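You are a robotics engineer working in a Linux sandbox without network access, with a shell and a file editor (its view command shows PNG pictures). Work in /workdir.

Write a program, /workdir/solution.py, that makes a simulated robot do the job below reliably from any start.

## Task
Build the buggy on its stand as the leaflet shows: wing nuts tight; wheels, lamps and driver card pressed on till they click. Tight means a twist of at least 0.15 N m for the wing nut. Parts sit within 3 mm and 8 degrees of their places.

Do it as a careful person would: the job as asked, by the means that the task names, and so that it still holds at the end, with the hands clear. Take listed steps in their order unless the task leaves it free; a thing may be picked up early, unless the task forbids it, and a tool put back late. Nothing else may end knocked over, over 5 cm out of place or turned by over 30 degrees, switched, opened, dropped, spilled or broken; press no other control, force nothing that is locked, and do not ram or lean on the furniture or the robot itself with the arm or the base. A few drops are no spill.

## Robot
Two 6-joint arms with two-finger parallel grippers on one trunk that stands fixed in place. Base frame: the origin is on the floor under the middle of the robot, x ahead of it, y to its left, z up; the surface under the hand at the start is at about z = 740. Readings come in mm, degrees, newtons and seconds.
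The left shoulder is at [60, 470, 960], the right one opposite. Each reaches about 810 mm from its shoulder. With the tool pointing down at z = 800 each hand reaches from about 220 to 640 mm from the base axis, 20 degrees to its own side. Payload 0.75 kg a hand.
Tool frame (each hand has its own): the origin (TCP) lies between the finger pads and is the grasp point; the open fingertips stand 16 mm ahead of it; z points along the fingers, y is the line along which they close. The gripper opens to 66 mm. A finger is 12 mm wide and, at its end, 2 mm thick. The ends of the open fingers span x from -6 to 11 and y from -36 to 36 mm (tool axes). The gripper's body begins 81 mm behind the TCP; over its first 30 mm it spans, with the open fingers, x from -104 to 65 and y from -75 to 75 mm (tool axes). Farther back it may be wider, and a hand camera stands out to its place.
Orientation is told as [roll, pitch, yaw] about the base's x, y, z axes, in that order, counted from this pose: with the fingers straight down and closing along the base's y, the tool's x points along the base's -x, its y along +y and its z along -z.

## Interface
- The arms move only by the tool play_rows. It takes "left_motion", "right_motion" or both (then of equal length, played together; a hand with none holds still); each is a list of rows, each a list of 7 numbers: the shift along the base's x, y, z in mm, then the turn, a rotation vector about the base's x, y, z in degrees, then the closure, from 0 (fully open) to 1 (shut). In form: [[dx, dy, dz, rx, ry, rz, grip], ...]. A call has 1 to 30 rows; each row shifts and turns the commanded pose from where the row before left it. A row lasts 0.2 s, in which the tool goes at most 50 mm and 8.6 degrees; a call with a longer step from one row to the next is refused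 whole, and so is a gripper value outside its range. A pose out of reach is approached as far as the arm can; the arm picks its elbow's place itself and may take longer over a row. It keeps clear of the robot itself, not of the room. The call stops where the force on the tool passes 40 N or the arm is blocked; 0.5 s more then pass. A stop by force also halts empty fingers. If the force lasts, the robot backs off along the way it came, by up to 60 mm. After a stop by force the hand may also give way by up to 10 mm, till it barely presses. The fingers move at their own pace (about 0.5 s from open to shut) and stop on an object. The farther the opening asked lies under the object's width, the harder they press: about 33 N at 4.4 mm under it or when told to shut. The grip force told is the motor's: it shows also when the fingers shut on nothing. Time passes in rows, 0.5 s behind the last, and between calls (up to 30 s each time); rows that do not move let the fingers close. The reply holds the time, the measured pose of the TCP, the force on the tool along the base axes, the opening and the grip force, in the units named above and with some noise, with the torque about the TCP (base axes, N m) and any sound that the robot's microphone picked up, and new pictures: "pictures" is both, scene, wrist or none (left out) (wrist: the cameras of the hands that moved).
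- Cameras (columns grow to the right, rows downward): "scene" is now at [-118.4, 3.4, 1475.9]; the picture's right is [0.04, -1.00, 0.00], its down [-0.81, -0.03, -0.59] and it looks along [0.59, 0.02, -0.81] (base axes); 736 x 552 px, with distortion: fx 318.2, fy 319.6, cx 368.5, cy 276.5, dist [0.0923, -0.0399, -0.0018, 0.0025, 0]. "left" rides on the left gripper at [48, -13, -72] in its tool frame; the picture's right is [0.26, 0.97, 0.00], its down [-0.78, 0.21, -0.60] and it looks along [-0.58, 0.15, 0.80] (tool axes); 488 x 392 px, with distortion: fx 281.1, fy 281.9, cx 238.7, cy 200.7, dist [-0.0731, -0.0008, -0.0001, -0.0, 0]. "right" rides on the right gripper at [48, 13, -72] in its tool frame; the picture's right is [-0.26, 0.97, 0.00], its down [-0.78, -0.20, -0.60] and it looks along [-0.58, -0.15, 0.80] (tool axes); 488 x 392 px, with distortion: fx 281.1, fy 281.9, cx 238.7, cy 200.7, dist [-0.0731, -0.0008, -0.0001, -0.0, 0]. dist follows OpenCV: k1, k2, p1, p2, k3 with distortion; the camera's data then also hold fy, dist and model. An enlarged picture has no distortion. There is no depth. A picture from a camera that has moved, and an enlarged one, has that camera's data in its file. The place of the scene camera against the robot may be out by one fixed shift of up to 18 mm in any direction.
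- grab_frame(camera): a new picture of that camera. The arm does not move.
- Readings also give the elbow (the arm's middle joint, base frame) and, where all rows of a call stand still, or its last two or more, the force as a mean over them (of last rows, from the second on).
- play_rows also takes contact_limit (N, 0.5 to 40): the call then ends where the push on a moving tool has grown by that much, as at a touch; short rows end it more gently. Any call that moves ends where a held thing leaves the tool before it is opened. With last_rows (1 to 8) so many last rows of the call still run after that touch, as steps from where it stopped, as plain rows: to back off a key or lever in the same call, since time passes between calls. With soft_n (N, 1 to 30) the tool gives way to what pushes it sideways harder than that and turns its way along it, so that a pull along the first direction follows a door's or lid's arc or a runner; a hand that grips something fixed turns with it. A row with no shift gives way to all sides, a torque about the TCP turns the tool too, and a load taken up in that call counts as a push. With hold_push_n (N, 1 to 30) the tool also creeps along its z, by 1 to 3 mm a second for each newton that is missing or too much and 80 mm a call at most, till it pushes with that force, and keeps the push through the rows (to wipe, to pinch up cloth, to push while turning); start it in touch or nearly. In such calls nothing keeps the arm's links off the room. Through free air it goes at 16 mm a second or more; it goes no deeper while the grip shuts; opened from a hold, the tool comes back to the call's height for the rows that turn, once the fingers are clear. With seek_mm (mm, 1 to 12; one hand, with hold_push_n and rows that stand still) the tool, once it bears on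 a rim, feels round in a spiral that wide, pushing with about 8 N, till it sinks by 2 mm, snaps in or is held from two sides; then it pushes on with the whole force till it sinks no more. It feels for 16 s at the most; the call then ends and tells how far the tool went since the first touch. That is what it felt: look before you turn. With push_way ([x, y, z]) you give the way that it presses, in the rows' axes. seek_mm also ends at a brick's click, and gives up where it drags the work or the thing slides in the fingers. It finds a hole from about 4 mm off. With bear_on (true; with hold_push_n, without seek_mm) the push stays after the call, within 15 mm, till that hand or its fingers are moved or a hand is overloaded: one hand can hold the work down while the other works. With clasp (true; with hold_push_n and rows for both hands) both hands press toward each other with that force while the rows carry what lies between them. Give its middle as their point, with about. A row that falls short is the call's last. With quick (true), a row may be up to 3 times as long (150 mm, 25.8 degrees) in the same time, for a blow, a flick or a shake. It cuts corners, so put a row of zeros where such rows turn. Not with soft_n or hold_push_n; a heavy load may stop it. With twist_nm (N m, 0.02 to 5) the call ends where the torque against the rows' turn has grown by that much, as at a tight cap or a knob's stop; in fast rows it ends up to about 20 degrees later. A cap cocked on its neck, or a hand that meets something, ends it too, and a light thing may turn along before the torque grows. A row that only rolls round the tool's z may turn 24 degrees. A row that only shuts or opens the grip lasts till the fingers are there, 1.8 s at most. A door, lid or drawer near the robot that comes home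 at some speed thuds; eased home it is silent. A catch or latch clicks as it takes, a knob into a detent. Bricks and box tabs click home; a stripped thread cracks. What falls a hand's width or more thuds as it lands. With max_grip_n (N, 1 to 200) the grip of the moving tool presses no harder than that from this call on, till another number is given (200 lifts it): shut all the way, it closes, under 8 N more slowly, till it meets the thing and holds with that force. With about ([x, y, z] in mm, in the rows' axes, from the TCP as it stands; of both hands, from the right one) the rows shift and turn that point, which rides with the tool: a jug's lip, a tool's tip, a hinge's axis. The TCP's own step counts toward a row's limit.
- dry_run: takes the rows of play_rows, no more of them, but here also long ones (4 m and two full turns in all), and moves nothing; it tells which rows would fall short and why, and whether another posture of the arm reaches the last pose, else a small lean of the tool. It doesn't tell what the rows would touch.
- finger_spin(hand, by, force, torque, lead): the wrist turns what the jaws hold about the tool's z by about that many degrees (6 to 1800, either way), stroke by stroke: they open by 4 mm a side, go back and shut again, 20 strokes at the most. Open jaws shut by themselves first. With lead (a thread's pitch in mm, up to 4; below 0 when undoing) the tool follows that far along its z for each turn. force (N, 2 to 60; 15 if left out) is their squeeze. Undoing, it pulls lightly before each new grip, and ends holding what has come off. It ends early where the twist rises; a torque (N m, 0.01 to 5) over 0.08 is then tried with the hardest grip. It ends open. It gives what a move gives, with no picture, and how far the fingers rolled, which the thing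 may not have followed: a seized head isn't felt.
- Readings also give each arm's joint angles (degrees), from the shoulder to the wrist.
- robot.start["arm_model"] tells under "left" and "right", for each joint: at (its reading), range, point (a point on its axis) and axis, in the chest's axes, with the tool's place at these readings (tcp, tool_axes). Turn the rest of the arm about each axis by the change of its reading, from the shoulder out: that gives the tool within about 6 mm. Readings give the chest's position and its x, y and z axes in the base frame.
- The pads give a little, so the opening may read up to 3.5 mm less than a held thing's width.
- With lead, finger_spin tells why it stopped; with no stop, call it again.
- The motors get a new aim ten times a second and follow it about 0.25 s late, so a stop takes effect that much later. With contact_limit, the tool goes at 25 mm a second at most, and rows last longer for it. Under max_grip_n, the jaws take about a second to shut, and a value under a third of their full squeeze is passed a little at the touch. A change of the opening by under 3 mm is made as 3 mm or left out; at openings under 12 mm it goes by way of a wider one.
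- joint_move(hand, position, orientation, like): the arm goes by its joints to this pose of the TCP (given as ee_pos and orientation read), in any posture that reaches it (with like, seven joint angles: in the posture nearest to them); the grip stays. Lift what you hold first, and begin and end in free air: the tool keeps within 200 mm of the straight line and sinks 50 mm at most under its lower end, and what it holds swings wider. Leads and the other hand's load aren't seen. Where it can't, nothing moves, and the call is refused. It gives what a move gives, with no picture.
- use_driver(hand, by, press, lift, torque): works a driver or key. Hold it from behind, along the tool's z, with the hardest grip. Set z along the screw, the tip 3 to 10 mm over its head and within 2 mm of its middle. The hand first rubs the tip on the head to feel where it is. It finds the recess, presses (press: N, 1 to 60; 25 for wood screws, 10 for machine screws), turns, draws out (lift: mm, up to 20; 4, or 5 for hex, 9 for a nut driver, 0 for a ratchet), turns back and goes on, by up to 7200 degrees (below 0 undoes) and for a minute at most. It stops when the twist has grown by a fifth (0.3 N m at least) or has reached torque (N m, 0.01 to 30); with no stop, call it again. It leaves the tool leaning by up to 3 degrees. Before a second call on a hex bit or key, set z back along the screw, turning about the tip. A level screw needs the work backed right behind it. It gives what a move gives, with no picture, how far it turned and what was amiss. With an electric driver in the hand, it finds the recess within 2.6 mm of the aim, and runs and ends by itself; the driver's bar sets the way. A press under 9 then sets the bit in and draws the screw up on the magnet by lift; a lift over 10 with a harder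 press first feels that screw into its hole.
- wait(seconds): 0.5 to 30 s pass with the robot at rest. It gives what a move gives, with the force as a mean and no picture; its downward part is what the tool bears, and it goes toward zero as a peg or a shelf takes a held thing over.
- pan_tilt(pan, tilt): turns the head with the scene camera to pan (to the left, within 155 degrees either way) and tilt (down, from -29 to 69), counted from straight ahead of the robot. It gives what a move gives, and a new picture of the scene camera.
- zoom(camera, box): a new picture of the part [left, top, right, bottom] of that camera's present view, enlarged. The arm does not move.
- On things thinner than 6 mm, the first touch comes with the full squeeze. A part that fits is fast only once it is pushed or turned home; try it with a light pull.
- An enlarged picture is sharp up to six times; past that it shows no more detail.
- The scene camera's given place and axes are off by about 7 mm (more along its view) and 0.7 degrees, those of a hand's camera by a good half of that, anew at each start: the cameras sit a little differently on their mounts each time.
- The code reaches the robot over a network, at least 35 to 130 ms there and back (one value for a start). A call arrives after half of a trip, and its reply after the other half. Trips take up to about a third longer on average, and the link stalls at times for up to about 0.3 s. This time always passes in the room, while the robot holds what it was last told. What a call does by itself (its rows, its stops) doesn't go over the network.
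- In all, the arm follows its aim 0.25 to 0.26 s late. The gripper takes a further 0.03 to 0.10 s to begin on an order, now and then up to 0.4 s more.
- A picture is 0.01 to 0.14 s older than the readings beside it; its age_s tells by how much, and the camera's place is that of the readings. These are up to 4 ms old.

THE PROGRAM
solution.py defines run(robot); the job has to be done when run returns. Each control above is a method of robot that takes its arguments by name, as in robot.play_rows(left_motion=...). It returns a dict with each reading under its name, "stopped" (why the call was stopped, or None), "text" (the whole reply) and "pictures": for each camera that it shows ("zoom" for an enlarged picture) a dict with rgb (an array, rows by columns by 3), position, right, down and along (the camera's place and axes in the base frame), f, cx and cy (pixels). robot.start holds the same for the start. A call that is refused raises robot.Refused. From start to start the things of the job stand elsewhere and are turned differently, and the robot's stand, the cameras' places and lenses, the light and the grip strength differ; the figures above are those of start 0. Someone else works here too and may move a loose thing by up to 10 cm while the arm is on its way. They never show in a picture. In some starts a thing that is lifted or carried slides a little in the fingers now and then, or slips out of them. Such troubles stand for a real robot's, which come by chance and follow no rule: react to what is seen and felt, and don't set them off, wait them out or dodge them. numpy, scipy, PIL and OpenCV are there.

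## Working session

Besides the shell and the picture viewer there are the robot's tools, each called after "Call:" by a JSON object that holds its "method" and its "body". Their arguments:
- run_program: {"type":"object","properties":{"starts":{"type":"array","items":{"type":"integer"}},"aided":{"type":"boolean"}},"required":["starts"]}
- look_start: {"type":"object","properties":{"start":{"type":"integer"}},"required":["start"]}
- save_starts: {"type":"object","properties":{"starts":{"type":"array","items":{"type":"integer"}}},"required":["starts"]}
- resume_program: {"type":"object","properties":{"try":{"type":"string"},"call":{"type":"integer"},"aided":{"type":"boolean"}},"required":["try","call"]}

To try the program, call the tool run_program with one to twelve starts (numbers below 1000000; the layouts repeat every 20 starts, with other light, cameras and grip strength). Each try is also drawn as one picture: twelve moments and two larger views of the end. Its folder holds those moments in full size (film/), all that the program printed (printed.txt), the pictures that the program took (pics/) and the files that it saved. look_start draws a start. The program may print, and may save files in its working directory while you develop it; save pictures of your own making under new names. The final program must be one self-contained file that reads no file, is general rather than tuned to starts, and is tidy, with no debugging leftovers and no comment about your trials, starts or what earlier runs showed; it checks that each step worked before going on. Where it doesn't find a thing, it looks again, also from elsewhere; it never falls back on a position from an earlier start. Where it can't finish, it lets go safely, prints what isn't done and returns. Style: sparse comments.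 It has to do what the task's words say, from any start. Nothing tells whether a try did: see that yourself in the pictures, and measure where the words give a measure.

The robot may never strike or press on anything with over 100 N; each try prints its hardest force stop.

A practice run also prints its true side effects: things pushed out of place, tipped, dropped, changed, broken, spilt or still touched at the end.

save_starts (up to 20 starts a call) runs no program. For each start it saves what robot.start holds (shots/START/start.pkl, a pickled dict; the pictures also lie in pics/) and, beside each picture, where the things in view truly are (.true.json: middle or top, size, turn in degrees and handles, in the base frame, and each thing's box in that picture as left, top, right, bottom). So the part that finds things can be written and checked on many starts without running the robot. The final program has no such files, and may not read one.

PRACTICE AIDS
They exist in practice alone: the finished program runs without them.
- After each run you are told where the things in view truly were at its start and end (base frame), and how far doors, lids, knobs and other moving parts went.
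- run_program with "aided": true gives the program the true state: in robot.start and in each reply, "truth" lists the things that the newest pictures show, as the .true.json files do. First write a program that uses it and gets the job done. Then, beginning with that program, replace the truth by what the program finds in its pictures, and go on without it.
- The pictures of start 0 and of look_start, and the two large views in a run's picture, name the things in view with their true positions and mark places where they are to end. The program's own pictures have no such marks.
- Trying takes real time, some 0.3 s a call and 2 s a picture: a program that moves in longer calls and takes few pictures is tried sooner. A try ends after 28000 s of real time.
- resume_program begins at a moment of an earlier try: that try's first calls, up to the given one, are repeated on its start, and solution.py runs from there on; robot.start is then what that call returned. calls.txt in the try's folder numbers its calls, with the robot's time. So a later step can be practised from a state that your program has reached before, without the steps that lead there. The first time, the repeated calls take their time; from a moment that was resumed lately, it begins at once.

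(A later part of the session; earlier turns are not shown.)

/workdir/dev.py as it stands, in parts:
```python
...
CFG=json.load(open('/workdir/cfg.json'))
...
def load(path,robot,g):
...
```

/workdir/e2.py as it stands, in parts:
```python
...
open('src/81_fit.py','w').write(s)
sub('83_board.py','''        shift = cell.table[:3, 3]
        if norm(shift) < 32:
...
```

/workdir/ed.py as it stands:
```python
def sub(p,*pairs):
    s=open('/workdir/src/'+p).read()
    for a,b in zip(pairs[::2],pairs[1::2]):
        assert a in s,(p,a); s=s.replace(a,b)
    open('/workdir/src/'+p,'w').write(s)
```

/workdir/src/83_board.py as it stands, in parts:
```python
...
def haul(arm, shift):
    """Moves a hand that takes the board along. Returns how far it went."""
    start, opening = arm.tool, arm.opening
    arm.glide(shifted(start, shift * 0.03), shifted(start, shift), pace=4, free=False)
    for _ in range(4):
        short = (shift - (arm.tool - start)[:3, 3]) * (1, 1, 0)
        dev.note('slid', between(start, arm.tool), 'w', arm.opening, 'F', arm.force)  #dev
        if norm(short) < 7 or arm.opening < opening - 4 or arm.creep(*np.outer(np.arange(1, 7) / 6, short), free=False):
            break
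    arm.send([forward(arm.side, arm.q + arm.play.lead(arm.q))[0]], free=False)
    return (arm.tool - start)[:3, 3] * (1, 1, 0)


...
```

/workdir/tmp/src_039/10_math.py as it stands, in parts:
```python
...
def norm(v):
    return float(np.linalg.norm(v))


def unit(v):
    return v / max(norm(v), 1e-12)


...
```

Call:
{"method": "resume_program", "body": {"try": "039_start45", "call": 646}}

```text
start 45: the program crashed; ended at 1043 s after 0 calls; force stops 0; side effects: none; picture: runs/041_start45/film.png
truly, at the start (base frame, mm): yellow drive motor middle [405.0, 332.0, 760.0], turned 0.0 degrees; yellow drive motor middle [535.0, 332.0, 760.0], turned 180.0 degrees; yellow drive motor middle [405.0, -132.0, 760.0], turned 0.0 degrees; yellow drive motor middle [535.0, -132.0, 760.0], turned -180.0 degrees; teal clamp bar middle [457.0, 440.0, 760.0], turned -90.0 degrees; teal clamp bar middle [509.0, 440.0, 760.0], turned -90.0 degrees; grey bumper middle [597.0, 494.0, 755.0], turned -137.0 degrees; block battery middle [564.0, -181.0, 773.0], turned -133.0 degrees; flag mast middle [580.0, -253.0, 801.0], turned -90.0 degrees; red wheel middle [363.0, 234.0, 775.0], turned 0.0 degrees; red wheel middle [453.0, 234.0, 775.0], turned -180.0 degrees; red wheel middle [363.0, -34.0, 775.0], turned 0.0 degrees; red wheel middle [453.0, -34.0, 775.0], turned 180.0 degrees; wing nut middle [362.0, 502.0, 755.0], turned -53.0 degrees; amber lamp middle [574.0, -306.0, 756.0], turned 97.0 degrees; wing nut middle [416.0, 471.0, 755.0], turned 21.0 degrees
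truly, at the end (base frame, mm): yellow drive motor middle [396.0, 143.0, 782.0], turned 3.0 degrees; yellow drive motor middle [479.0, 147.0, 781.0], turned -178.0 degrees; yellow drive motor middle [399.0, 64.0, 785.0], turned 3.0 degrees; yellow drive motor middle [482.0, 68.0, 784.0], turned -178.0 degrees; teal clamp bar middle [384.0, 103.0, 797.0], turned 91.0 degrees; teal clamp bar middle [494.0, 109.0, 796.0], turned -89.0 degrees; grey bumper middle [548.0, 500.0, 755.0], turned -136.0 degrees; block battery middle [526.0, -175.0, 773.0], turned -131.0 degrees; flag mast middle [541.0, -246.0, 801.0], turned -90.0 degrees; red wheel middle [317.0, 237.0, 775.0], turned 1.0 degrees; red wheel middle [499.0, 164.0, 780.0], turned -177.0 degrees; red wheel middle [320.0, -32.0, 775.0], turned 1.0 degrees; red wheel middle [503.0, 52.0, 784.0], turned -178.0 degrees; wing nut middle [384.0, 104.0, 808.0], turned 49.0 degrees; amber lamp middle [543.0, -299.0, 756.0], turned 99.0 degrees; wing nut middle [494.0, 109.0, 807.0], turned -81.0 degrees
Traceback (most recent call last):
  File "solution.py", line 2705, in run
    if dev.run(robot, globals()): return  #dev
       ~~~~~~~^^^^^^^^^^^^^^^^^^
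  File "/workdir/dev.py", line 85, in run
    cell=resume(robot,g); bad=[]
  File "/workdir/dev.py", line 72, in resume
    cell,N=min((load('/workdir/runs/'+p,robot,g) for p in CFG['resume'].split(',')),key=lambda c:abs(c[0].reply['time']-robot.start['time'])); cell.reply=robot.start
           ~~~^^^^^^^^^^^^^^^^^^^^^^^^^^^^^^^^^^^^^^^^^^^^^^^^^^^^^^^^^^^^^^^^^^^^^^^^^^^^^^^^^^^^^^^^^^^^^^^^^^^^^^^^^^^^^^^^^^^^^^^^^^^^^^^
  File "/workdir/dev.py", line 72, in <lambda>
    cell,N=min((load('/workdir/runs/'+p,robot,g) for p in CFG['resume'].split(',')),key=lambda c:abs(c[0].reply['time']-robot.start['time'])); cell.reply=robot.start
                                                                                                     ~~~~~~~~~~^^^^^^^^
TypeError: 'NoneType' object is not subscriptable
```

Call:
{"method": "resume_program", "body": {"try": "039_start48", "call": 513}}

```text
start 48: the program crashed; ended at 849 s after 0 calls; force stops 0; side effects: none; picture: runs/042_start48/film.png
truly, at the start (base frame, mm): yellow drive motor middle [455.0, 232.0, 760.0], turned 0.0 degrees; yellow drive motor middle [585.0, 232.0, 760.0], turned 180.0 degrees; yellow drive motor middle [455.0, -232.0, 760.0], turned 0.0 degrees; yellow drive motor middle [585.0, -232.0, 760.0], turned -180.0 degrees; teal clamp bar middle [507.0, 340.0, 760.0], turned -90.0 degrees; teal clamp bar middle [559.0, 340.0, 760.0], turned -90.0 degrees; grey bumper middle [359.0, 269.0, 755.0], turned -12.0 degrees; block battery middle [532.0, -303.0, 773.0], turned 60.0 degrees; flag mast middle [630.0, -353.0, 801.0], turned -90.0 degrees; red wheel middle [413.0, 134.0, 775.0], turned 0.0 degrees; red wheel middle [503.0, 134.0, 775.0], turned -180.0 degrees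; red wheel middle [413.0, -134.0, 775.0], turned 0.0 degrees; red wheel middle [503.0, -134.0, 775.0], turned 180.0 degrees; wing nut middle [466.0, 367.0, 755.0], turned -76.0 degrees; amber lamp middle [386.0, -271.0, 756.0], turned -52.0 degrees; wing nut middle [426.0, 334.0, 755.0], turned 175.0 degrees
truly, at the end (base frame, mm): yellow drive motor middle [382.0, 44.0, 781.0], turned 2.0 degrees; yellow drive motor middle [465.0, 46.0, 781.0], turned -179.0 degrees; yellow drive motor middle [383.0, -35.0, 781.0], turned 2.0 degrees; yellow drive motor middle [466.0, -33.0, 781.0], turned -179.0 degrees; teal clamp bar middle [369.0, 4.0, 795.0], turned -90.0 degrees; teal clamp bar middle [479.0, 8.0, 795.0], turned -90.0 degrees; grey bumper middle [266.0, 208.0, 755.0], turned -88.0 degrees; block battery middle [445.0, -298.0, 773.0], turned 65.0 degrees; flag mast middle [539.0, -341.0, 801.0], turned -87.0 degrees; red wheel middle [296.0, 133.0, 775.0], turned 3.0 degrees; red wheel middle [485.0, 65.0, 780.0], turned -178.0 degrees; red wheel middle [312.0, -135.0, 775.0], turned 2.0 degrees; red wheel middle [400.0, -130.0, 775.0], turned -177.0 degrees; wing nut middle [369.0, 4.0, 806.0], turned -134.0 degrees; amber lamp middle [295.0, -275.0, 756.0], turned -49.0 degrees; wing nut middle [479.0, 7.0, 806.0], turned -86.0 degrees
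Traceback (most recent call last):
  File "solution.py", line 2705, in run
    if dev.run(robot, globals()): return  #dev
       ~~~~~~~^^^^^^^^^^^^^^^^^^
  File "/workdir/dev.py", line 85, in run
    cell=resume(robot,g); bad=[]
  File "/workdir/dev.py", line 72, in resume
    cell,N=min((load('/workdir/runs/'+p,robot,g) for p in CFG['resume'].split(',')),key=lambda c:abs(c[0].reply['time']-robot.start['time'])); cell.reply=robot.start
           ~~~^^^^^^^^^^^^^^^^^^^^^^^^^^^^^^^^^^^^^^^^^^^^^^^^^^^^^^^^^^^^^^^^^^^^^^^^^^^^^^^^^^^^^^^^^^^^^^^^^^^^^^^^^^^^^^^^^^^^^^^^^^^^^^^
  File "/workdir/dev.py", line 72, in <lambda>
    cell,N=min((load('/workdir/runs/'+p,robot,g) for p in CFG['resume'].split(',')),key=lambda c:abs(c[0].reply['time']-robot.start['time'])); cell.reply=robot.start
                                                                                                     ~~~~~~~~~~^^^^^^^^
TypeError: 'NoneType' object is not subscriptable
```

```bash
cd /workdir; python - <<'E'
s=open('dev.py').read()
a=s.index("    cell,N=min((load("); b=s.index("\n",a)
s=s[:a]+"""    cell,N=load('/workdir/runs/'+[p for p in CFG['resume'].split(',') if os.getcwd().split('_start')[-1]==p.split('/')[0].split('_start')[-1]][0],robot,g); cell.reply=robot.start"""+s[b:]
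open('dev.py','w').write(s)
E
grep -n "cell,N=" dev.py
```

```text
72:    cell,N=load('/workdir/runs/'+[p for p in CFG['resume'].split(',') if os.getcwd().split('_start')[-1]==p.split('/')[0].split('_start')[-1]][0],robot,g); cell.reply=robot.start
```

Call:
{"method": "resume_program", "body": {"try": "039_start45", "call": 646}}

```text
start 45: the program ran to its end; ended at 1196 s after 130 calls; force stops 0; side effects: none; picture: runs/043_start45/film.png
truly, at the start (base frame, mm): yellow drive motor middle [405.0, 332.0, 760.0], turned 0.0 degrees; yellow drive motor middle [535.0, 332.0, 760.0], turned 180.0 degrees; yellow drive motor middle [405.0, -132.0, 760.0], turned 0.0 degrees; yellow drive motor middle [535.0, -132.0, 760.0], turned -180.0 degrees; teal clamp bar middle [457.0, 440.0, 760.0], turned -90.0 degrees; teal clamp bar middle [509.0, 440.0, 760.0], turned -90.0 degrees; grey bumper middle [597.0, 494.0, 755.0], turned -137.0 degrees; block battery middle [564.0, -181.0, 773.0], turned -133.0 degrees; flag mast middle [580.0, -253.0, 801.0], turned -90.0 degrees; red wheel middle [363.0, 234.0, 775.0], turned 0.0 degrees; red wheel middle [453.0, 234.0, 775.0], turned -180.0 degrees; red wheel middle [363.0, -34.0, 775.0], turned 0.0 degrees; red wheel middle [453.0, -34.0, 775.0], turned 180.0 degrees; wing nut middle [362.0, 502.0, 755.0], turned -53.0 degrees; amber lamp middle [574.0, -306.0, 756.0], turned 97.0 degrees; wing nut middle [416.0, 471.0, 755.0], turned 21.0 degrees
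truly, at the end (base frame, mm): yellow drive motor middle [448.0, 145.0, 781.0], turned 1.0 degrees; yellow drive motor middle [531.0, 146.0, 781.0], turned -179.0 degrees; yellow drive motor middle [449.0, 66.0, 781.0], turned 1.0 degrees; yellow drive motor middle [531.0, 67.0, 781.0], turned -179.0 degrees; teal clamp bar middle [435.0, 105.0, 795.0], turned 89.0 degrees; teal clamp bar middle [545.0, 108.0, 795.0], turned -91.0 degrees; grey bumper middle [601.0, 500.0, 755.0], turned -137.0 degrees; block battery middle [574.0, -174.0, 773.0], turned -131.0 degrees; flag mast middle [589.0, -246.0, 801.0], turned -90.0 degrees; red wheel middle [427.0, 162.0, 781.0], turned 1.0 degrees; red wheel middle [552.0, 163.0, 781.0], turned -179.0 degrees; red wheel middle [429.0, 49.0, 781.0], turned 1.0 degrees; red wheel middle [552.0, 51.0, 781.0], turned -179.0 degrees; wing nut middle [435.0, 106.0, 806.0], turned 47.0 degrees; amber lamp middle [589.0, -299.0, 756.0], turned 99.0 degrees; wing nut middle [545.0, 107.0, 806.0], turned -83.0 degrees
given up: [] sim 1196 real 333
```

Call:
{"method": "resume_program", "body": {"try": "039_start48", "call": 513}}

```text
start 48: the program ran to its end; ended at 1065 s after 190 calls; force stops 0; side effects: none; picture: runs/044_start48/film.png
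truly, at the start (base frame, mm): yellow drive motor middle [455.0, 232.0, 760.0], turned 0.0 degrees; yellow drive motor middle [585.0, 232.0, 760.0], turned 180.0 degrees; yellow drive motor middle [455.0, -232.0, 760.0], turned 0.0 degrees; yellow drive motor middle [585.0, -232.0, 760.0], turned -180.0 degrees; teal clamp bar middle [507.0, 340.0, 760.0], turned -90.0 degrees; teal clamp bar middle [559.0, 340.0, 760.0], turned -90.0 degrees; grey bumper middle [359.0, 269.0, 755.0], turned -12.0 degrees; block battery middle [532.0, -303.0, 773.0], turned 60.0 degrees; flag mast middle [630.0, -353.0, 801.0], turned -90.0 degrees; red wheel middle [413.0, 134.0, 775.0], turned 0.0 degrees; red wheel middle [503.0, 134.0, 775.0], turned -180.0 degrees; red wheel middle [413.0, -134.0, 775.0], turned 0.0 degrees; red wheel middle [503.0, -134.0, 775.0], turned 180.0 degrees; wing nut middle [466.0, 367.0, 755.0], turned -76.0 degrees; amber lamp middle [386.0, -271.0, 756.0], turned -52.0 degrees; wing nut middle [426.0, 334.0, 755.0], turned 175.0 degrees
truly, at the end (base frame, mm): yellow drive motor middle [503.0, 37.0, 781.0], turned 4.0 degrees; yellow drive motor middle [585.0, 43.0, 781.0], turned -176.0 degrees; yellow drive motor middle [508.0, -41.0, 781.0], turned 4.0 degrees; yellow drive motor middle [590.0, -36.0, 781.0], turned -176.0 degrees; teal clamp bar middle [491.0, -4.0, 795.0], turned -87.0 degrees; teal clamp bar middle [601.0, 5.0, 795.0], turned -88.0 degrees; grey bumper middle [385.0, 200.0, 755.0], turned -87.0 degrees; block battery middle [569.0, -303.0, 773.0], turned 65.0 degrees; flag mast middle [666.0, -348.0, 801.0], turned -89.0 degrees; red wheel middle [481.0, 53.0, 781.0], turned 4.0 degrees; red wheel middle [605.0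, 61.0, 781.0], turned -176.0 degrees; red wheel middle [489.0, -59.0, 781.0], turned 4.0 degrees; red wheel middle [612.0, -51.0, 781.0], turned -176.0 degrees; wing nut middle [491.0, -3.0, 806.0], turned -131.0 degrees; amber lamp middle [417.0, -282.0, 756.0], turned -49.0 degrees; wing nut middle [601.0, 4.0, 806.0], turned -84.0 degrees
given up: [] sim 1065 real 477
```

```bash
cd /workdir; for r in 043_start45 044_start48; do echo == $r; grep -E " push |ENTERED|SOUND| leg |thumb|STOP|RISE|NUDGED|TROUBLE|SLID|slid|width" runs/$r/log.txt | cut -c1-190; done
```

```text
== 043_start45
647 0s RISE 4.08 -1
647 0s thumb right 1.47 [6.7 -46.5 28.7] lean 38.00
655 1055s thumb off [0.7 1.2 -0.4 -0.3 0.1 -0.0]
657 1057s NUDGED [0.7 4.0 -0.7 -0.4 0.1 -0.1] [-9.4 -14.4 3.4]
661 1062s RISE 1.09 1
664 1065s leg wheel left 0.00 True lean 3.84 open 66.00 [0.0 0.0 1.0]
672 1080s width 50.80 52
683 1089s ENTERED front left wheel 0
683 1089s thumb right 0.20 [-43.2 -250.0 0.0] lean 0.00
690 1097s thumb off [1.1 1.1 1.6 0.3 -0.3 -0.0]
692 1099s push 3 down 0.00 hold 21.68 gone [1.5 -0.4 1.2] rise -0.09 F [-5.5 9.4 3.5] [3.0 2.1 16.0] [-0.1 1.0 0.2]
694 1101s push 6 down 0.00 hold 22.00 gone [1.6 -0.8 1.1] rise -0.21 F [-1.1 8.4 8.3] [3.4 1.8 15.5] [0.0 0.9 0.2]
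696 1102s push 9 down 0.00 hold 22.00 gone [1.9 -0.8 1.3] rise -0.14 F [-3.0 13.1 8.7] [0.2 -2.3 17.7] [0.0 0.9 0.1]
698 1104s push 12 down 0.00 hold 22.00 gone [1.9 -1.2 1.1] rise -0.26 F [-4.8 17.7 10.4] [0.1 -2.9 17.5] [0.2 0.8 0.1]
700 1106s push 15 down 0.00 hold 22.00 gone [1.9 -3.0 0.8] rise -0.66 F [-1.7 17.1 9.1] [1.2 -2.6 19.8] [0.3 0.7 0.0]
701 1106s SOUND ['snap']
707 1112s RISE 0.71 1
708 1112s leg wheel right 0.33 True lean 8.68 open 66.00 [0.0 0.0 1.0]
718 1129s width 50.80 52
729 1137s ENTERED front right wheel 0
729 1137s thumb left 0.20 [-40.8 250.0 0.0] lean 0.00
740 1149s thumb off [2.9 -1.4 2.3 -0.3 -0.7 -0.0]
742 1150s push 3 down 0.00 hold 20.64 gone [-0.4 1.1 1.7] rise -0.27 F [-7.6 -17.6 4.9] [-2.1 0.0 16.8] [3.1 -0.9 0.4]
744 1152s push 6 down 0.00 hold 22.00 gone [-0.4 1.4 1.7] rise -0.28 F [-9.1 -26.2 5.3] [1.1 -0.3 11.4] [3.1 -0.9 0.4]
746 1154s push 9 down 0.00 hold 22.00 gone [-0.5 1.5 1.9] rise -0.20 F [-5.2 -17.0 6.7] [-2.8 1.4 19.5] [3.2 -0.8 0.3]
748 1155s SOUND ['snap']
748 1155s push 12 down 0.00 hold 22.00 gone [-0.3 3.4 2.2] rise -0.12 F [-1.3 -12.4 5.0] [-3.6 2.9 20.6] [3.5 -0.6 0.1]
754 1161s RISE -0.13 1
757 1164s thumb left 1.43 [-93.9 0.0 8.0] lean 25.00
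765 1179s thumb off [-0.6 -1.7 -0.5 -0.0 0.3 -0.2]
766 1182s slid [29.2 -15.5 -3.9 0.2 1.1 -1.4] w 0.00 F [-13.6 9.9 4.0]
767 1184s slid [52.2 -9.3 -3.1 0.0 0.7 -1.5] w 0.00 F [-11.9 5.9 3.0]
769 1186s BOARD SLID [52.4 -9.2 -1.0 0.0 0.0 0.0]
774 1192s BOARD SLID [1.2 8.7 0.4 -0.0 -0.0 -0.6]
== 044_start48
514 0s RISE 0.16 -1
523 860s width 50.60 52
523 860s thumb right 0.00 [85.4 -215.0 0.0] lean 0.00
529 867s thumb off [0.7 0.2 0.8 0.2 0.2 -0.1]
531 868s push 3 down 0.00 hold 17.20 gone [-0.1 -0.8 -0.0] rise -0.39 F [-6.6 8.0 4.9] [-1.4 -3.2 22.5] [1.3 0.1 0.5]
533 870s push 6 down 0.00 hold 21.60 gone [-0.0 -2.0 -0.1] rise -0.47 F [-8.0 10.0 3.6] [-1.8 -2.7 26.5] [1.2 0.2 0.5]
535 872s push 9 down 0.00 hold 22.00 gone [0.2 -2.4 -0.1] rise -0.57 F [1.7 7.2 6.2] [-3.4 -6.1 25.1] [1.2 0.2 0.4]
537 873s push 12 down 0.00 hold 22.00 gone [0.5 -2.4 0.2] rise -0.36 F [-1.0 11.1 6.1] [-7.8 -9.9 26.8] [1.3 0.1 0.3]
539 875s push 15 down 0.00 hold 22.00 gone [0.6 -2.6 0.1] rise -0.45 F [0.0 13.5 7.8] [-4.1 -9.7 28.0] [1.4 -0.0 0.4]
541 876s push 18 down 0.00 hold 22.00 gone [0.8 -2.7 0.2] rise -0.45 F [-9.7 23.8 6.4] [-2.3 -8.8 29.5] [1.4 -0.2 0.3]
542 877s SOUND ['snap']
548 883s RISE 0.10 -1
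552 890s leg wheel right 0.46 True lean 15.85 open 66.00 [0.0 0.0 1.0]
560 905s width 50.60 52
571 914s ENTERED rear right wheel 0
571 914s thumb left 0.00 [82.5 215.0 0.0] lean 0.00
578 922s thumb off [-0.6 0.4 0.5 -0.1 0.3 0.2]
580 924s push 3 down 0.00 hold 16.80 gone [0.4 1.0 0.5] rise -0.01 F [1.2 -2.6 3.1] [-3.8 2.1 22.2] [-0.4 0.4 0.3]
582 925s push 6 down 0.00 hold 21.44 gone [0.4 1.2 0.5] rise -0.05 F [-4.7 -12.1 3.4] [-4.0 3.4 27.9] [-0.3 0.5 0.2]
584 927s push 9 down 0.00 hold 21.52 gone [0.3 1.3 0.6] rise -0.05 F [-10.1 -18.4 3.8] [4.2 1.1 28.0] [-0.3 0.5 0.1]
586 928s push 12 down 0.00 hold 21.52 gone [0.5 1.9 0.7] rise -0.01 F [-8.8 -21.9 3.7] [-1.9 4.3 29.1] [-0.3 0.5 0.1]
588 930s SOUND ['snap']
588 930s push 15 down 0.00 hold 20.64 gone [0.6 3.2 0.9] rise 0.22 F [-5.3 -21.6 3.7] [-1.2 4.6 29.3] [-0.1 0.6 0.1]
594 936s RISE -0.19 -1
595 936s leg wheel left 0.01 True lean 6.13 open 66.00 [0.0 0.0 1.0]
602 950s width 50.40 52
613 958s ENTERED front left wheel 0
613 958s thumb right 0.20 [-42.0 -250.0 0.0] lean 0.00
619 965s thumb off [-0.6 -0.3 0.6 -0.1 0.3 0.0]
621 967s push 3 down 0.00 hold 15.92 gone [-0.5 -0.3 0.4] rise 0.01 F [-4.6 10.2 4.5] [-2.7 -1.9 21.4] [0.2 -0.4 0.4]
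623 969s push 6 down 0.00 hold 21.20 gone [-0.4 -0.4 0.5] rise -0.10 F [-12.1 22.7 5.6] [1.4 -0.8 27.2] [0.4 -0.5 0.2]
625 970s push 9 down 0.00 hold 21.84 gone [-0.5 -1.0 0.3] rise -0.30 F [-13.0 26.4 8.2] [-2.9 -4.3 26.9] [0.4 -0.5 0.2]
627 972s SOUND ['snap']
627 972s push 12 down 0.00 hold 22.00 gone [-0.6 -2.2 0.4] rise -0.22 F [-9.7 23.8 11.1] [-6.2 -8.2 26.4] [0.4 -0.7 0.2]
633 978s RISE 0.48 1
634 978s leg wheel right 0.01 True lean 4.99 open 66.00 [0.0 0.0 1.0]
643 994s width 50.90 52
656 1004s ENTERED front right wheel 0
656 1004s thumb left 0.20 [-41.3 250.0 0.0] lean 0.00
663 1012s thumb off [0.4 -0.7 0.9 -0.1 -0.1 -0.2]
665 1014s push 3 down 0.00 hold 14.16 gone [-0.2 0.2 0.3] rise -0.32 F [-4.0 -11.0 6.8] [-6.6 7.4 23.2] [0.8 -0.7 0.4]
667 1015s push 6 down 0.00 hold 18.00 gone [-0.3 0.4 0.4] rise -0.32 F [-15.5 -27.2 9.0] [-0.4 2.4 26.6] [1.0 -0.6 0.3]
669 1017s push 9 down 0.00 hold 19.12 gone [-0.4 0.5 0.3] rise -0.42 F [-13.5 -27.4 9.9] [-6.9 7.7 29.2] [1.1 -0.5 0.3]
671 1019s push 12 down 0.00 hold 18.16 gone [-0.3 1.0 0.3] rise -0.55 F [-9.7 -25.5 11.5] [-7.2 10.3 28.8] [1.2 -0.5 0.2]
672 1019s SOUND ['snap']
678 1025s RISE -0.16 1
681 1028s thumb right 2.17 [-94.1 0.0 8.0] lean 25.00
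689 1039s thumb off [-0.8 0.4 -0.8 0.0 0.1 0.2]
690 1045s slid [84.9 5.1 -2.0 0.2 1.2 2.3] w 0.00 F [-20.1 -17.3 6.2]
691 1047s slid [106.6 -6.1 -4.1 0.5 1.1 3.0] w 0.00 F [-4.4 14.8 3.0]
692 1049s slid [107.6 -6.8 -4.3 0.9 1.1 3.8] w 0.00 F [-5.3 19.6 5.1]
693 1051s slid [123.3 -20.2 -4.3 1.1 0.6 3.1] w 0.00 F [1.0 20.4 1.4]
696 1055s BOARD SLID [123.8 -15.3 -0.8 0.0 0.0 0.0]
701 1061s BOARD SLID [1.5 7.2 1.1 0.0 -0.1 0.6]
```

```bash
cd /workdir; cat > e4.py <<'E'
from ed import sub
sub('83_board.py','''        if norm(short) < 7 or arm.opening''','''        if short @ unit(shift) < 8 or arm.opening''')
E
PYTHONPATH=. python e4.py; python build.py bad=1 tries=7 cap=4200; rm -rf tmp/src_045; cp -r src tmp/src_045
```

```text
built {'bad': 1, 'tries': 7, 'cap': 4200} 2714
```

Call:
{"method": "run_program", "body": {"starts": [50,52,54,63]}}

```text
start 50: the program ran to its end; ended at 1173 s after 758 calls; force stops 0; side effects: none; picture: runs/045_start50/film.png
truly, at the start (base frame, mm): yellow drive motor middle [405.0, 232.0, 760.0], turned 0.0 degrees; yellow drive motor middle [534.0, 232.0, 760.0], turned -180.0 degrees; yellow drive motor middle [406.0, -232.0, 760.0], turned 0.0 degrees; yellow drive motor middle [535.0, -232.0, 760.0], turned -180.0 degrees; teal clamp bar middle [457.0, 340.0, 760.0], turned -90.0 degrees; teal clamp bar middle [509.0, 340.0, 760.0], turned -90.0 degrees; grey bumper middle [299.0, 189.0, 755.0], turned -89.0 degrees; block battery middle [357.0, -347.0, 773.0], turned 157.0 degrees; flag mast middle [580.0, -353.0, 801.0], turned -90.0 degrees; red wheel middle [363.0, 134.0, 775.0], turned 0.0 degrees; red wheel middle [453.0, 134.0, 775.0], turned -180.0 degrees; red wheel middle [364.0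, -134.0, 775.0], turned 0.0 degrees; red wheel middle [454.0, -134.0, 775.0], turned -180.0 degrees; wing nut middle [563.0, 292.0, 755.0], turned -5.0 degrees; amber lamp middle [611.0, -383.0, 756.0], turned -90.0 degrees; wing nut middle [399.0, 376.0, 755.0], turned -158.0 degrees
truly, at the end (base frame, mm): yellow drive motor middle [440.0, 34.0, 781.0], turned 2.0 degrees; yellow drive motor middle [522.0, 38.0, 781.0], turned -178.0 degrees; yellow drive motor middle [443.0, -45.0, 781.0], turned 2.0 degrees; yellow drive motor middle [526.0, -41.0, 781.0], turned -178.0 degrees; teal clamp bar middle [428.0, -6.0, 795.0], turned -88.0 degrees; teal clamp bar middle [537.0, -1.0, 795.0], turned -88.0 degrees; grey bumper middle [326.0, 180.0, 755.0], turned -88.0 degrees; block battery middle [373.0, -356.0, 773.0], turned 160.0 degrees; flag mast middle [593.0, -355.0, 801.0], turned -88.0 degrees; red wheel middle [357.0, 126.0, 775.0], turned 2.0 degrees; red wheel middle [447.0, 130.0, 775.0], turned -178.0 degrees; red wheel middle [371.0, -142.0, 775.0], turned 2.0 degrees; red wheel middle [461.0, -138.0, 775.0], turned -178.0 degrees; wing nut middle [538.0, -1.0, 810.0], turned 124.0 degrees; amber lamp middle [628.0, -381.0, 756.0], turned -88.0 degrees; wing nut middle [387.0, 369.0, 755.0], turned -156.0 degrees
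trouble: the clamp bar is not where it was
trouble: the clamp bar is not where it was
trouble: the fingers do not get round the rear wing nut
trouble: the fingers do not get round the rear wing nut
trouble: the fingers do not get round the rear wing nut
trouble: the fingers do not get round the rear wing nut
trouble: the fingers do not get round the rear wing nut
trouble: the fingers do not get round the rear wing nut
trouble: the fingers do not get round the rear wing nut
given up: ['rear wing nut'] sim 1173 real 1972

start 52: the program ran to its end; ended at 1258 s after 865 calls; force stops 0; side effects: none; picture: runs/045_start52/film.png
truly, at the start (base frame, mm): yellow drive motor middle [355.0, 282.0, 760.0], turned 0.0 degrees; yellow drive motor middle [485.0, 282.0, 760.0], turned 180.0 degrees; yellow drive motor middle [355.0, -182.0, 760.0], turned 0.0 degrees; yellow drive motor middle [485.0, -182.0, 760.0], turned -180.0 degrees; teal clamp bar middle [407.0, 390.0, 760.0], turned -90.0 degrees; teal clamp bar middle [459.0, 390.0, 760.0], turned -90.0 degrees; grey bumper middle [479.0, 467.0, 755.0], turned 180.0 degrees; block battery middle [409.0, -246.0, 773.0], turned 46.0 degrees; flag mast middle [530.0, -303.0, 801.0], turned -90.0 degrees; red wheel middle [313.0, 184.0, 775.0], turned 0.0 degrees; red wheel middle [403.0, 184.0, 775.0], turned -180.0 degrees; red wheel middle [313.0, -84.0, 775.0], turned 0.0 degrees; red wheel middle [403.0, -84.0, 775.0], turned 180.0 degrees; wing nut middle [371.0, 399.0, 755.0], turned -50.0 degrees; amber lamp middle [373.0, -368.0, 756.0], turned -81.0 degrees; wing nut middle [307.0, 403.0, 755.0], turned -132.0 degrees
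truly, at the end (base frame, mm): yellow drive motor middle [395.0, 89.0, 781.0], turned 0.0 degrees; yellow drive motor middle [478.0, 89.0, 781.0], turned 180.0 degrees; yellow drive motor middle [395.0, 10.0, 781.0], turned 0.0 degrees; yellow drive motor middle [477.0, 10.0, 781.0], turned 180.0 degrees; teal clamp bar middle [381.0, 49.0, 795.0], turned 88.0 degrees; teal clamp bar middle [491.0, 50.0, 795.0], turned -91.0 degrees; grey bumper middle [342.0, 50.0, 776.0], turned 90.0 degrees; block battery middle [451.0, 49.0, 794.0], turned -90.0 degrees; flag mast middle [541.0, 49.0, 822.0], turned -1.0 degrees; red wheel middle [375.0, 106.0, 781.0], turned 0.0 degrees; red wheel middle [499.0, 105.0, 781.0], turned 180.0 degrees; red wheel middle [374.0, -6.0, 781.0], turned 0.0 degrees; red wheel middle [498.0, -7.0, 781.0], turned 180.0 degrees; wing nut middle [491.0, 49.0, 806.0], turned -112.0 degrees; amber lamp middle [342.0, 80.0, 791.0], turned -154.0 degrees; wing nut middle [381.0, 50.0, 806.0], turned -35.0 degrees
given up: [] sim 1258 real 2428

start 54: the program ran to its end; ended at 1542 s after 1030 calls; force stops 0; side effects: none; picture: runs/045_start54/film.png
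truly, at the start (base frame, mm): yellow drive motor middle [455.0, 232.0, 760.0], turned 0.0 degrees; yellow drive motor middle [585.0, 232.0, 760.0], turned 180.0 degrees; yellow drive motor middle [455.0, -232.0, 760.0], turned 0.0 degrees; yellow drive motor middle [585.0, -232.0, 760.0], turned -180.0 degrees; teal clamp bar middle [507.0, 340.0, 760.0], turned -90.0 degrees; teal clamp bar middle [559.0, 340.0, 760.0], turned -90.0 degrees; grey bumper middle [347.0, 181.0, 755.0], turned -110.0 degrees; block battery middle [505.0, -316.0, 773.0], turned 141.0 degrees; flag mast middle [630.0, -353.0, 801.0], turned -90.0 degrees; red wheel middle [413.0, 134.0, 775.0], turned 0.0 degrees; red wheel middle [503.0, 134.0, 775.0], turned -180.0 degrees; red wheel middle [413.0, -134.0, 775.0], turned 0.0 degrees; red wheel middle [503.0, -134.0, 775.0], turned 180.0 degrees; wing nut middle [399.0, 366.0, 755.0], turned 56.0 degrees; amber lamp middle [330.0, -37.0, 747.0], turned -134.0 degrees; wing nut middle [435.0, 324.0, 755.0], turned -99.0 degrees
truly, at the end (base frame, mm): yellow drive motor middle [481.0, 59.0, 781.0], turned 7.0 degrees; yellow drive motor middle [564.0, 69.0, 781.0], turned -173.0 degrees; yellow drive motor middle [491.0, -19.0, 781.0], turned 7.0 degrees; yellow drive motor middle [574.0, -9.0, 781.0], turned -173.0 degrees; teal clamp bar middle [473.0, 17.0, 795.0], turned -85.0 degrees; teal clamp bar middle [582.0, 32.0, 795.0], turned -84.0 degrees; grey bumper middle [434.0, 13.0, 776.0], turned 97.0 degrees; block battery middle [542.0, 27.0, 794.0], turned -82.0 degrees; flag mast middle [633.0, 38.0, 822.0], turned 6.0 degrees; red wheel middle [459.0, 73.0, 781.0], turned 7.0 degrees; red wheel middle [582.0, 88.0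, 781.0], turned -173.0 degrees; red wheel middle [473.0, -39.0, 781.0], turned 7.0 degrees; red wheel middle [596.0, -23.0, 781.0], turned -173.0 degrees; wing nut middle [473.0, 18.0, 806.0], turned -130.0 degrees; amber lamp middle [430.0, 43.0, 791.0], turned -132.0 degrees; wing nut middle [582.0, 32.0, 806.0], turned -50.0 degrees
trouble: the bumper is not where it was
given up: [] sim 1542 real 2995

start 63: the program ran to its end; ended at 463 s after 222 calls; force stops 0; side effects: none; picture: runs/045_start63/film.png
truly, at the start (base frame, mm): yellow drive motor middle [455.0, 282.0, 760.0], turned 0.0 degrees; yellow drive motor middle [585.0, 282.0, 760.0], turned 180.0 degrees; yellow drive motor middle [455.0, -182.0, 760.0], turned 0.0 degrees; yellow drive motor middle [585.0, -182.0, 760.0], turned -180.0 degrees; teal clamp bar middle [507.0, 390.0, 760.0], turned -90.0 degrees; teal clamp bar middle [559.0, 390.0, 760.0], turned -90.0 degrees; grey bumper middle [656.0, 418.0, 755.0], turned 81.0 degrees; block battery middle [491.0, -287.0, 773.0], turned -82.0 degrees; flag mast middle [630.0, -303.0, 801.0], turned -90.0 degrees; red wheel middle [413.0, 184.0, 775.0], turned 0.0 degrees; red wheel middle [503.0, 184.0, 775.0], turned -180.0 degrees; red wheel middle [413.0, -84.0, 775.0], turned 0.0 degrees; red wheel middle [503.0, -84.0, 775.0], turned 180.0 degrees; wing nut middle [410.0, 413.0, 755.0], turned 119.0 degrees; amber lamp middle [347.0, 25.0, 756.0], turned -158.0 degrees; wing nut middle [464.0, 388.0, 755.0], turned 1.0 degrees
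truly, at the end (base frame, mm): yellow drive motor middle [482.0, 92.0, 791.0], turned -4.0 degrees; yellow drive motor middle [569.0, 102.0, 781.0], turned -177.0 degrees; yellow drive motor middle [463.0, -175.0, 760.0], turned 3.0 degrees; yellow drive motor middle [573.0, 24.0, 781.0], turned -177.0 degrees; teal clamp bar middle [490.0, 399.0, 760.0], turned -88.0 degrees; teal clamp bar middle [541.0, 401.0, 760.0], turned -88.0 degrees; grey bumper middle [639.0, 432.0, 755.0], turned 83.0 degrees; block battery middle [503.0, -278.0, 773.0], turned -78.0 degrees; flag mast middle [640.0, -288.0, 801.0], turned -88.0 degrees; red wheel middle [403.0, 189.0, 775.0], turned 2.0 degrees; red wheel middle [493.0, 193.0, 775.0], turned -178.0 degrees; red wheel middle [417.0, -78.0, 775.0], turned 2.0 degrees; red wheel middle [507.0, -75.0, 775.0], turned -178.0 degrees; wing nut middle [390.0, 416.0, 755.0], turned 121.0 degrees; amber lamp middle [380.0, 57.0, 756.0], turned -87.0 degrees; wing nut middle [446.0, 396.0, 755.0], turned 3.0 degrees
trouble: the motor slipped out of the fingers
trouble: there is no way to take the motor
trouble: no motor is to be had
trouble: no motor is to be had
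trouble: no motor is to be had
trouble: no motor is to be had
trouble: no motor is to be had
given up: ['front left motor'] sim 463 real 811
```

```bash
cd /workdir; cat src/82_screw.py; grep -nE "CHECKPOINT|TROUBLE" runs/045_start50/log.txt | sed -n 14,60p | cut -c1-120
```

```text
# ---------------------------------------------------------------- wing nuts

class Spanner:
    """Turns a wing nut with the fingers as an open fork, which leans no more than the arm's reach demands."""
    GAP, OPEN, END, SLACK, SWING, TWIST, PITCH = 16.0, 21.0, 160.0, 44.0, 25.0, 0.32, 0.75

    def __init__(self, cell, seat):
        self.cell, self.seat, self.nut, self.idle = cell, seat, seat.part, [0.13, 0.13]
        for self.lean in range(55):
            for self.arm in cell.arms:
                towards = self.foot - apply(inv(self.arm.board), vec(60, 470 * self.arm.side, 960))
                self.R = about_z(math.atan2(towards[1], towards[0]) / RAD) @ about_y(-self.lean) @ DOWN
                if inverse(self.arm.side, self.arm.board @ self.at(90, 0, self.SWING))[1] < 594:
                    return
        raise Trouble(f'the {seat.name} is out of reach')

    @property
    def foot(self):
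        return (self.cell.chassis @ self.seat.T)[:3, 3]

    @property
    def height(self):
        return self.nut.T[2, 3] - self.foot[2]

    @property
    def rolled(self):
        x = self.R.T @ self.arm.tool[:3, 0]
        return math.atan2(x[1], x[0]) / RAD

    @property
    def twist(self):
        """The wrist's torque, with its friction."""
        return float(-self.arm.moment @ self.arm.read[:3, 2])

    @property
    def over_bar(self):
        """How high the lowest corner of the fingertips is over the clamp bar."""
        corners = [TIP + vec(x, y, 0) for x in (-5, 5) for y in (-9.5, 9.5)]
        return apply(self.arm.tool, corners)[:, 2].min() - self.foot[2]

    def at(self, roll, lift=0.0, swing=0.0):
        """The tool's pose with the middle of the fingertips on the stud."""
        R = about_z(-swing) @ self.R @ about_z(roll)
        up = max(5.5 + 0.7 * np.clip(self.height, 0, 6), 3 + 10.3 * math.sin(self.lean * RAD))
        return pose(self.foot + Z * (up + lift) - R @ TIP, R)

    def wings(self, swing=0.0):
        """The least roll at which the fork lies along the wings."""
        u = (about_z(-swing) @ self.R).T @ self.nut.T[:3, 0]
        return (math.atan2(u[1], u[0]) / RAD + self.END) % 180 - self.END

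    def measure(self):
        cell, arm, nut = self.cell, self.arm, self.nut
        view, fits = arm.look(), []
        stud = (follow_chassis(cell, arm, view) @ self.seat.T)[:2, 3]
        for turn in (0, 30, -30, 60, -60, 90):
            T = pose((*stud, nut.T[2, 3]), about_z(turn + math.atan2(nut.T[1, 0], nut.T[0, 0]) / RAD))
            fit = track(view, [(NUT.shape, T)], cell.things(nut) + arm.body(), T[:3, 3], spread((0.7, 0.7, 1.5), (1.5, 1.5, 12)), 300)
            fits.append((fit.quality, turn, fit.M @ T))
            if fit.quality > 0.62:
                break
        quality, turn, T = max(fits)
        dev.note('nut', (inv(cell.chassis) @ T)[:3, 3], 'turned', between(nut.T, T)[5], 'tilt', angle(T[:3, 2], Z), quality, len(fits), 'height', self.height)  #dev
        dev.snap(view, [(NUT.shape, T)], cell.things(nut) + arm.body(), 'nut')  #dev
        if quality < 0.45:
            raise Trouble(f'the {self.seat.name} is not seen on its stud')
        # The turns that it has made tell its height better than one picture does.
        nut.T = pose((*T[:2, 3], nut.T[2, 3] + np.clip(0.3 * (T[2, 3] - nut.T[2, 3]), -0.4, 0.25)), T[:3, :3])

    def engage(self, roll, lift, swing):
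        """Lowers the fork over the nut."""
        arm = self.arm
        if abs(roll - self.rolled) > 25:
            arm.roll(roll - self.rolled)
        for _ in range(3):
            arm.glide(self.at(roll, 15, swing), self.at(roll, lift + 1.5, swing), pace=6)
            dev.note('came', between(self.at(roll, lift, swing), arm.tool)[:3])  #dev
            if arm.settle(self.at(roll, lift, swing), Z, 1.6) < 2.8:
                arm.closure = 1 - self.GAP / WIDE
                return
        raise Trouble(f'the fingers do not get round the {self.seat.name}')

    def release(self, roll, swing, turned, loaded):
        """Lifts the fork off the nut, makes it ready for the next stroke and looks at the nut."""
        arm = self.arm
        arm.closure = 1 - self.OPEN / WIDE
        if loaded:
            arm.grip(self.OPEN)
        arm.follow([arm.joints(self.at(roll - 7 * k, h, swing)) for k, h in enumerate((0, 1, 5, 11, 16), 1)], free=False)
        turned = max(0, turned - self.SLACK)
        self.nut.T = self.nut.T @ pose(-Z * self.PITCH * turned / 360, about_z(-turned))
        arm.sync()
        arm.rise(self.foot[2] + max(self.height, 0) + 19)
        arm.roll(self.wings() - self.rolled)
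        self.measure()

    def stroke(self):
        """Runs the nut down as far as the wrist goes. Returns whether it has begun to bear."""
        arm, start = self.arm, self.wings()
        self.engage(start, 1, 0)
        dev.note('engaged', between(self.at(start, 1), arm.tool))  #dev
        stopped = arm.spin(min(self.END - start, 222), self.foot, twist_nm=0.11)
        dev.note('rolled', start, self.rolled, 'off', between(self.at(self.rolled, 1), arm.tool)[:3], 'w', arm.opening, 'twist', self.twist, 'over', self.over_bar)  #dev
        if not stopped and self.height > 2:
            self.idle.append(self.twist)
        self.release(self.rolled, 0, self.rolled - start, stopped or arm.opening > self.GAP + 0.6)
        return bool(stopped) and self.height < 3

    def clinch(self):
        """Swings the hand about the stud, bearing down so that the chassis keeps on its stand. Returns the twist."""
        arm, start = self.arm, self.wings(-self.SWING)
        roll = start + self.SLACK - 17
        self.engage(roll, 6, -self.SWING)
        arm.creep(-Z * 4.5)
        for swing in np.linspace(-self.SWING, self.SWING, 7)[1:]:
            stopped = arm.glide(self.at(roll, (-swing - self.SWING) / 12, swing), free=False)
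            twist = self.twist - max(0.12, np.median(self.idle))
            dev.note('swing', swing, 'twist', twist, 'idle', np.median(self.idle), 'off', between(self.at(roll, 0, swing), arm.tool), 'F', arm.force, 'w', arm.opening, 'over', self.over_bar)  #dev
            if twist > self.TWIST or stopped:
                break
        # Fingers that rub on the bar feel more twist than the nut gets.
        twist = twist if self.over_bar > 0 else min(twist, self.TWIST)
        self.release(roll, swing, roll - start + swing + self.SWING, True)
        return twist

    def tighten(self):
        arm, bearing = self.arm, False
        arm.closure = 1 - self.OPEN / WIDE
        arm.travel(self.at(self.wings(), 20))
        dev.note('spanner', arm.name, 'lean', self.lean)  #dev
        self.measure()
        for _ in range(30):
            twist = self.clinch() if bearing else 0
            if twist > self.TWIST and self.height < 3:
                dev.note('TIGHT', twist, self.height)  #dev
                return
            bearing = twist > 0.12 or self.stroke()
        raise Trouble(f'the {self.seat.name} does not come tight')
269:195 280s CHECKPOINT DONE front right motor took 26 real 525
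322:222 316s CHECKPOINT entered real 595
323:224 318s CHECKPOINT in rear clamp bar real 599
327:225 318s CHECKPOINT DONE rear clamp bar took 38 real 601
353:231 329s TROUBLE the clamp bar is not where it was
378:250 387s TROUBLE the clamp bar is not where it was
455:303 474s CHECKPOINT entered real 861
456:305 476s CHECKPOINT in front clamp bar real 864
460:306 476s CHECKPOINT DONE front clamp bar took 158 real 865
507:328 505s CHECKPOINT entered real 912
508:330 507s CHECKPOINT in rear wing nut real 915
543:388 601s TROUBLE the fingers do not get round the rear wing nut
545:393 607s CHECKPOINT in rear wing nut real 1081
577:441 680s TROUBLE the fingers do not get round the rear wing nut
579:447 687s CHECKPOINT in rear wing nut real 1198
608:498 759s TROUBLE the fingers do not get round the rear wing nut
610:504 766s CHECKPOINT in rear wing nut real 1327
636:536 816s TROUBLE the fingers do not get round the rear wing nut
638:542 823s CHECKPOINT in rear wing nut real 1403
661:579 876s TROUBLE the fingers do not get round the rear wing nut
663:585 883s CHECKPOINT in rear wing nut real 1508
716:660 1022s TROUBLE the fingers do not get round the rear wing nut
718:666 1029s CHECKPOINT in rear wing nut real 1748
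763:734 1139s TROUBLE the fingers do not get round the rear wing nut
765:734 1139s CHECKPOINT DONE rear wing nut took 663 real 1900
```

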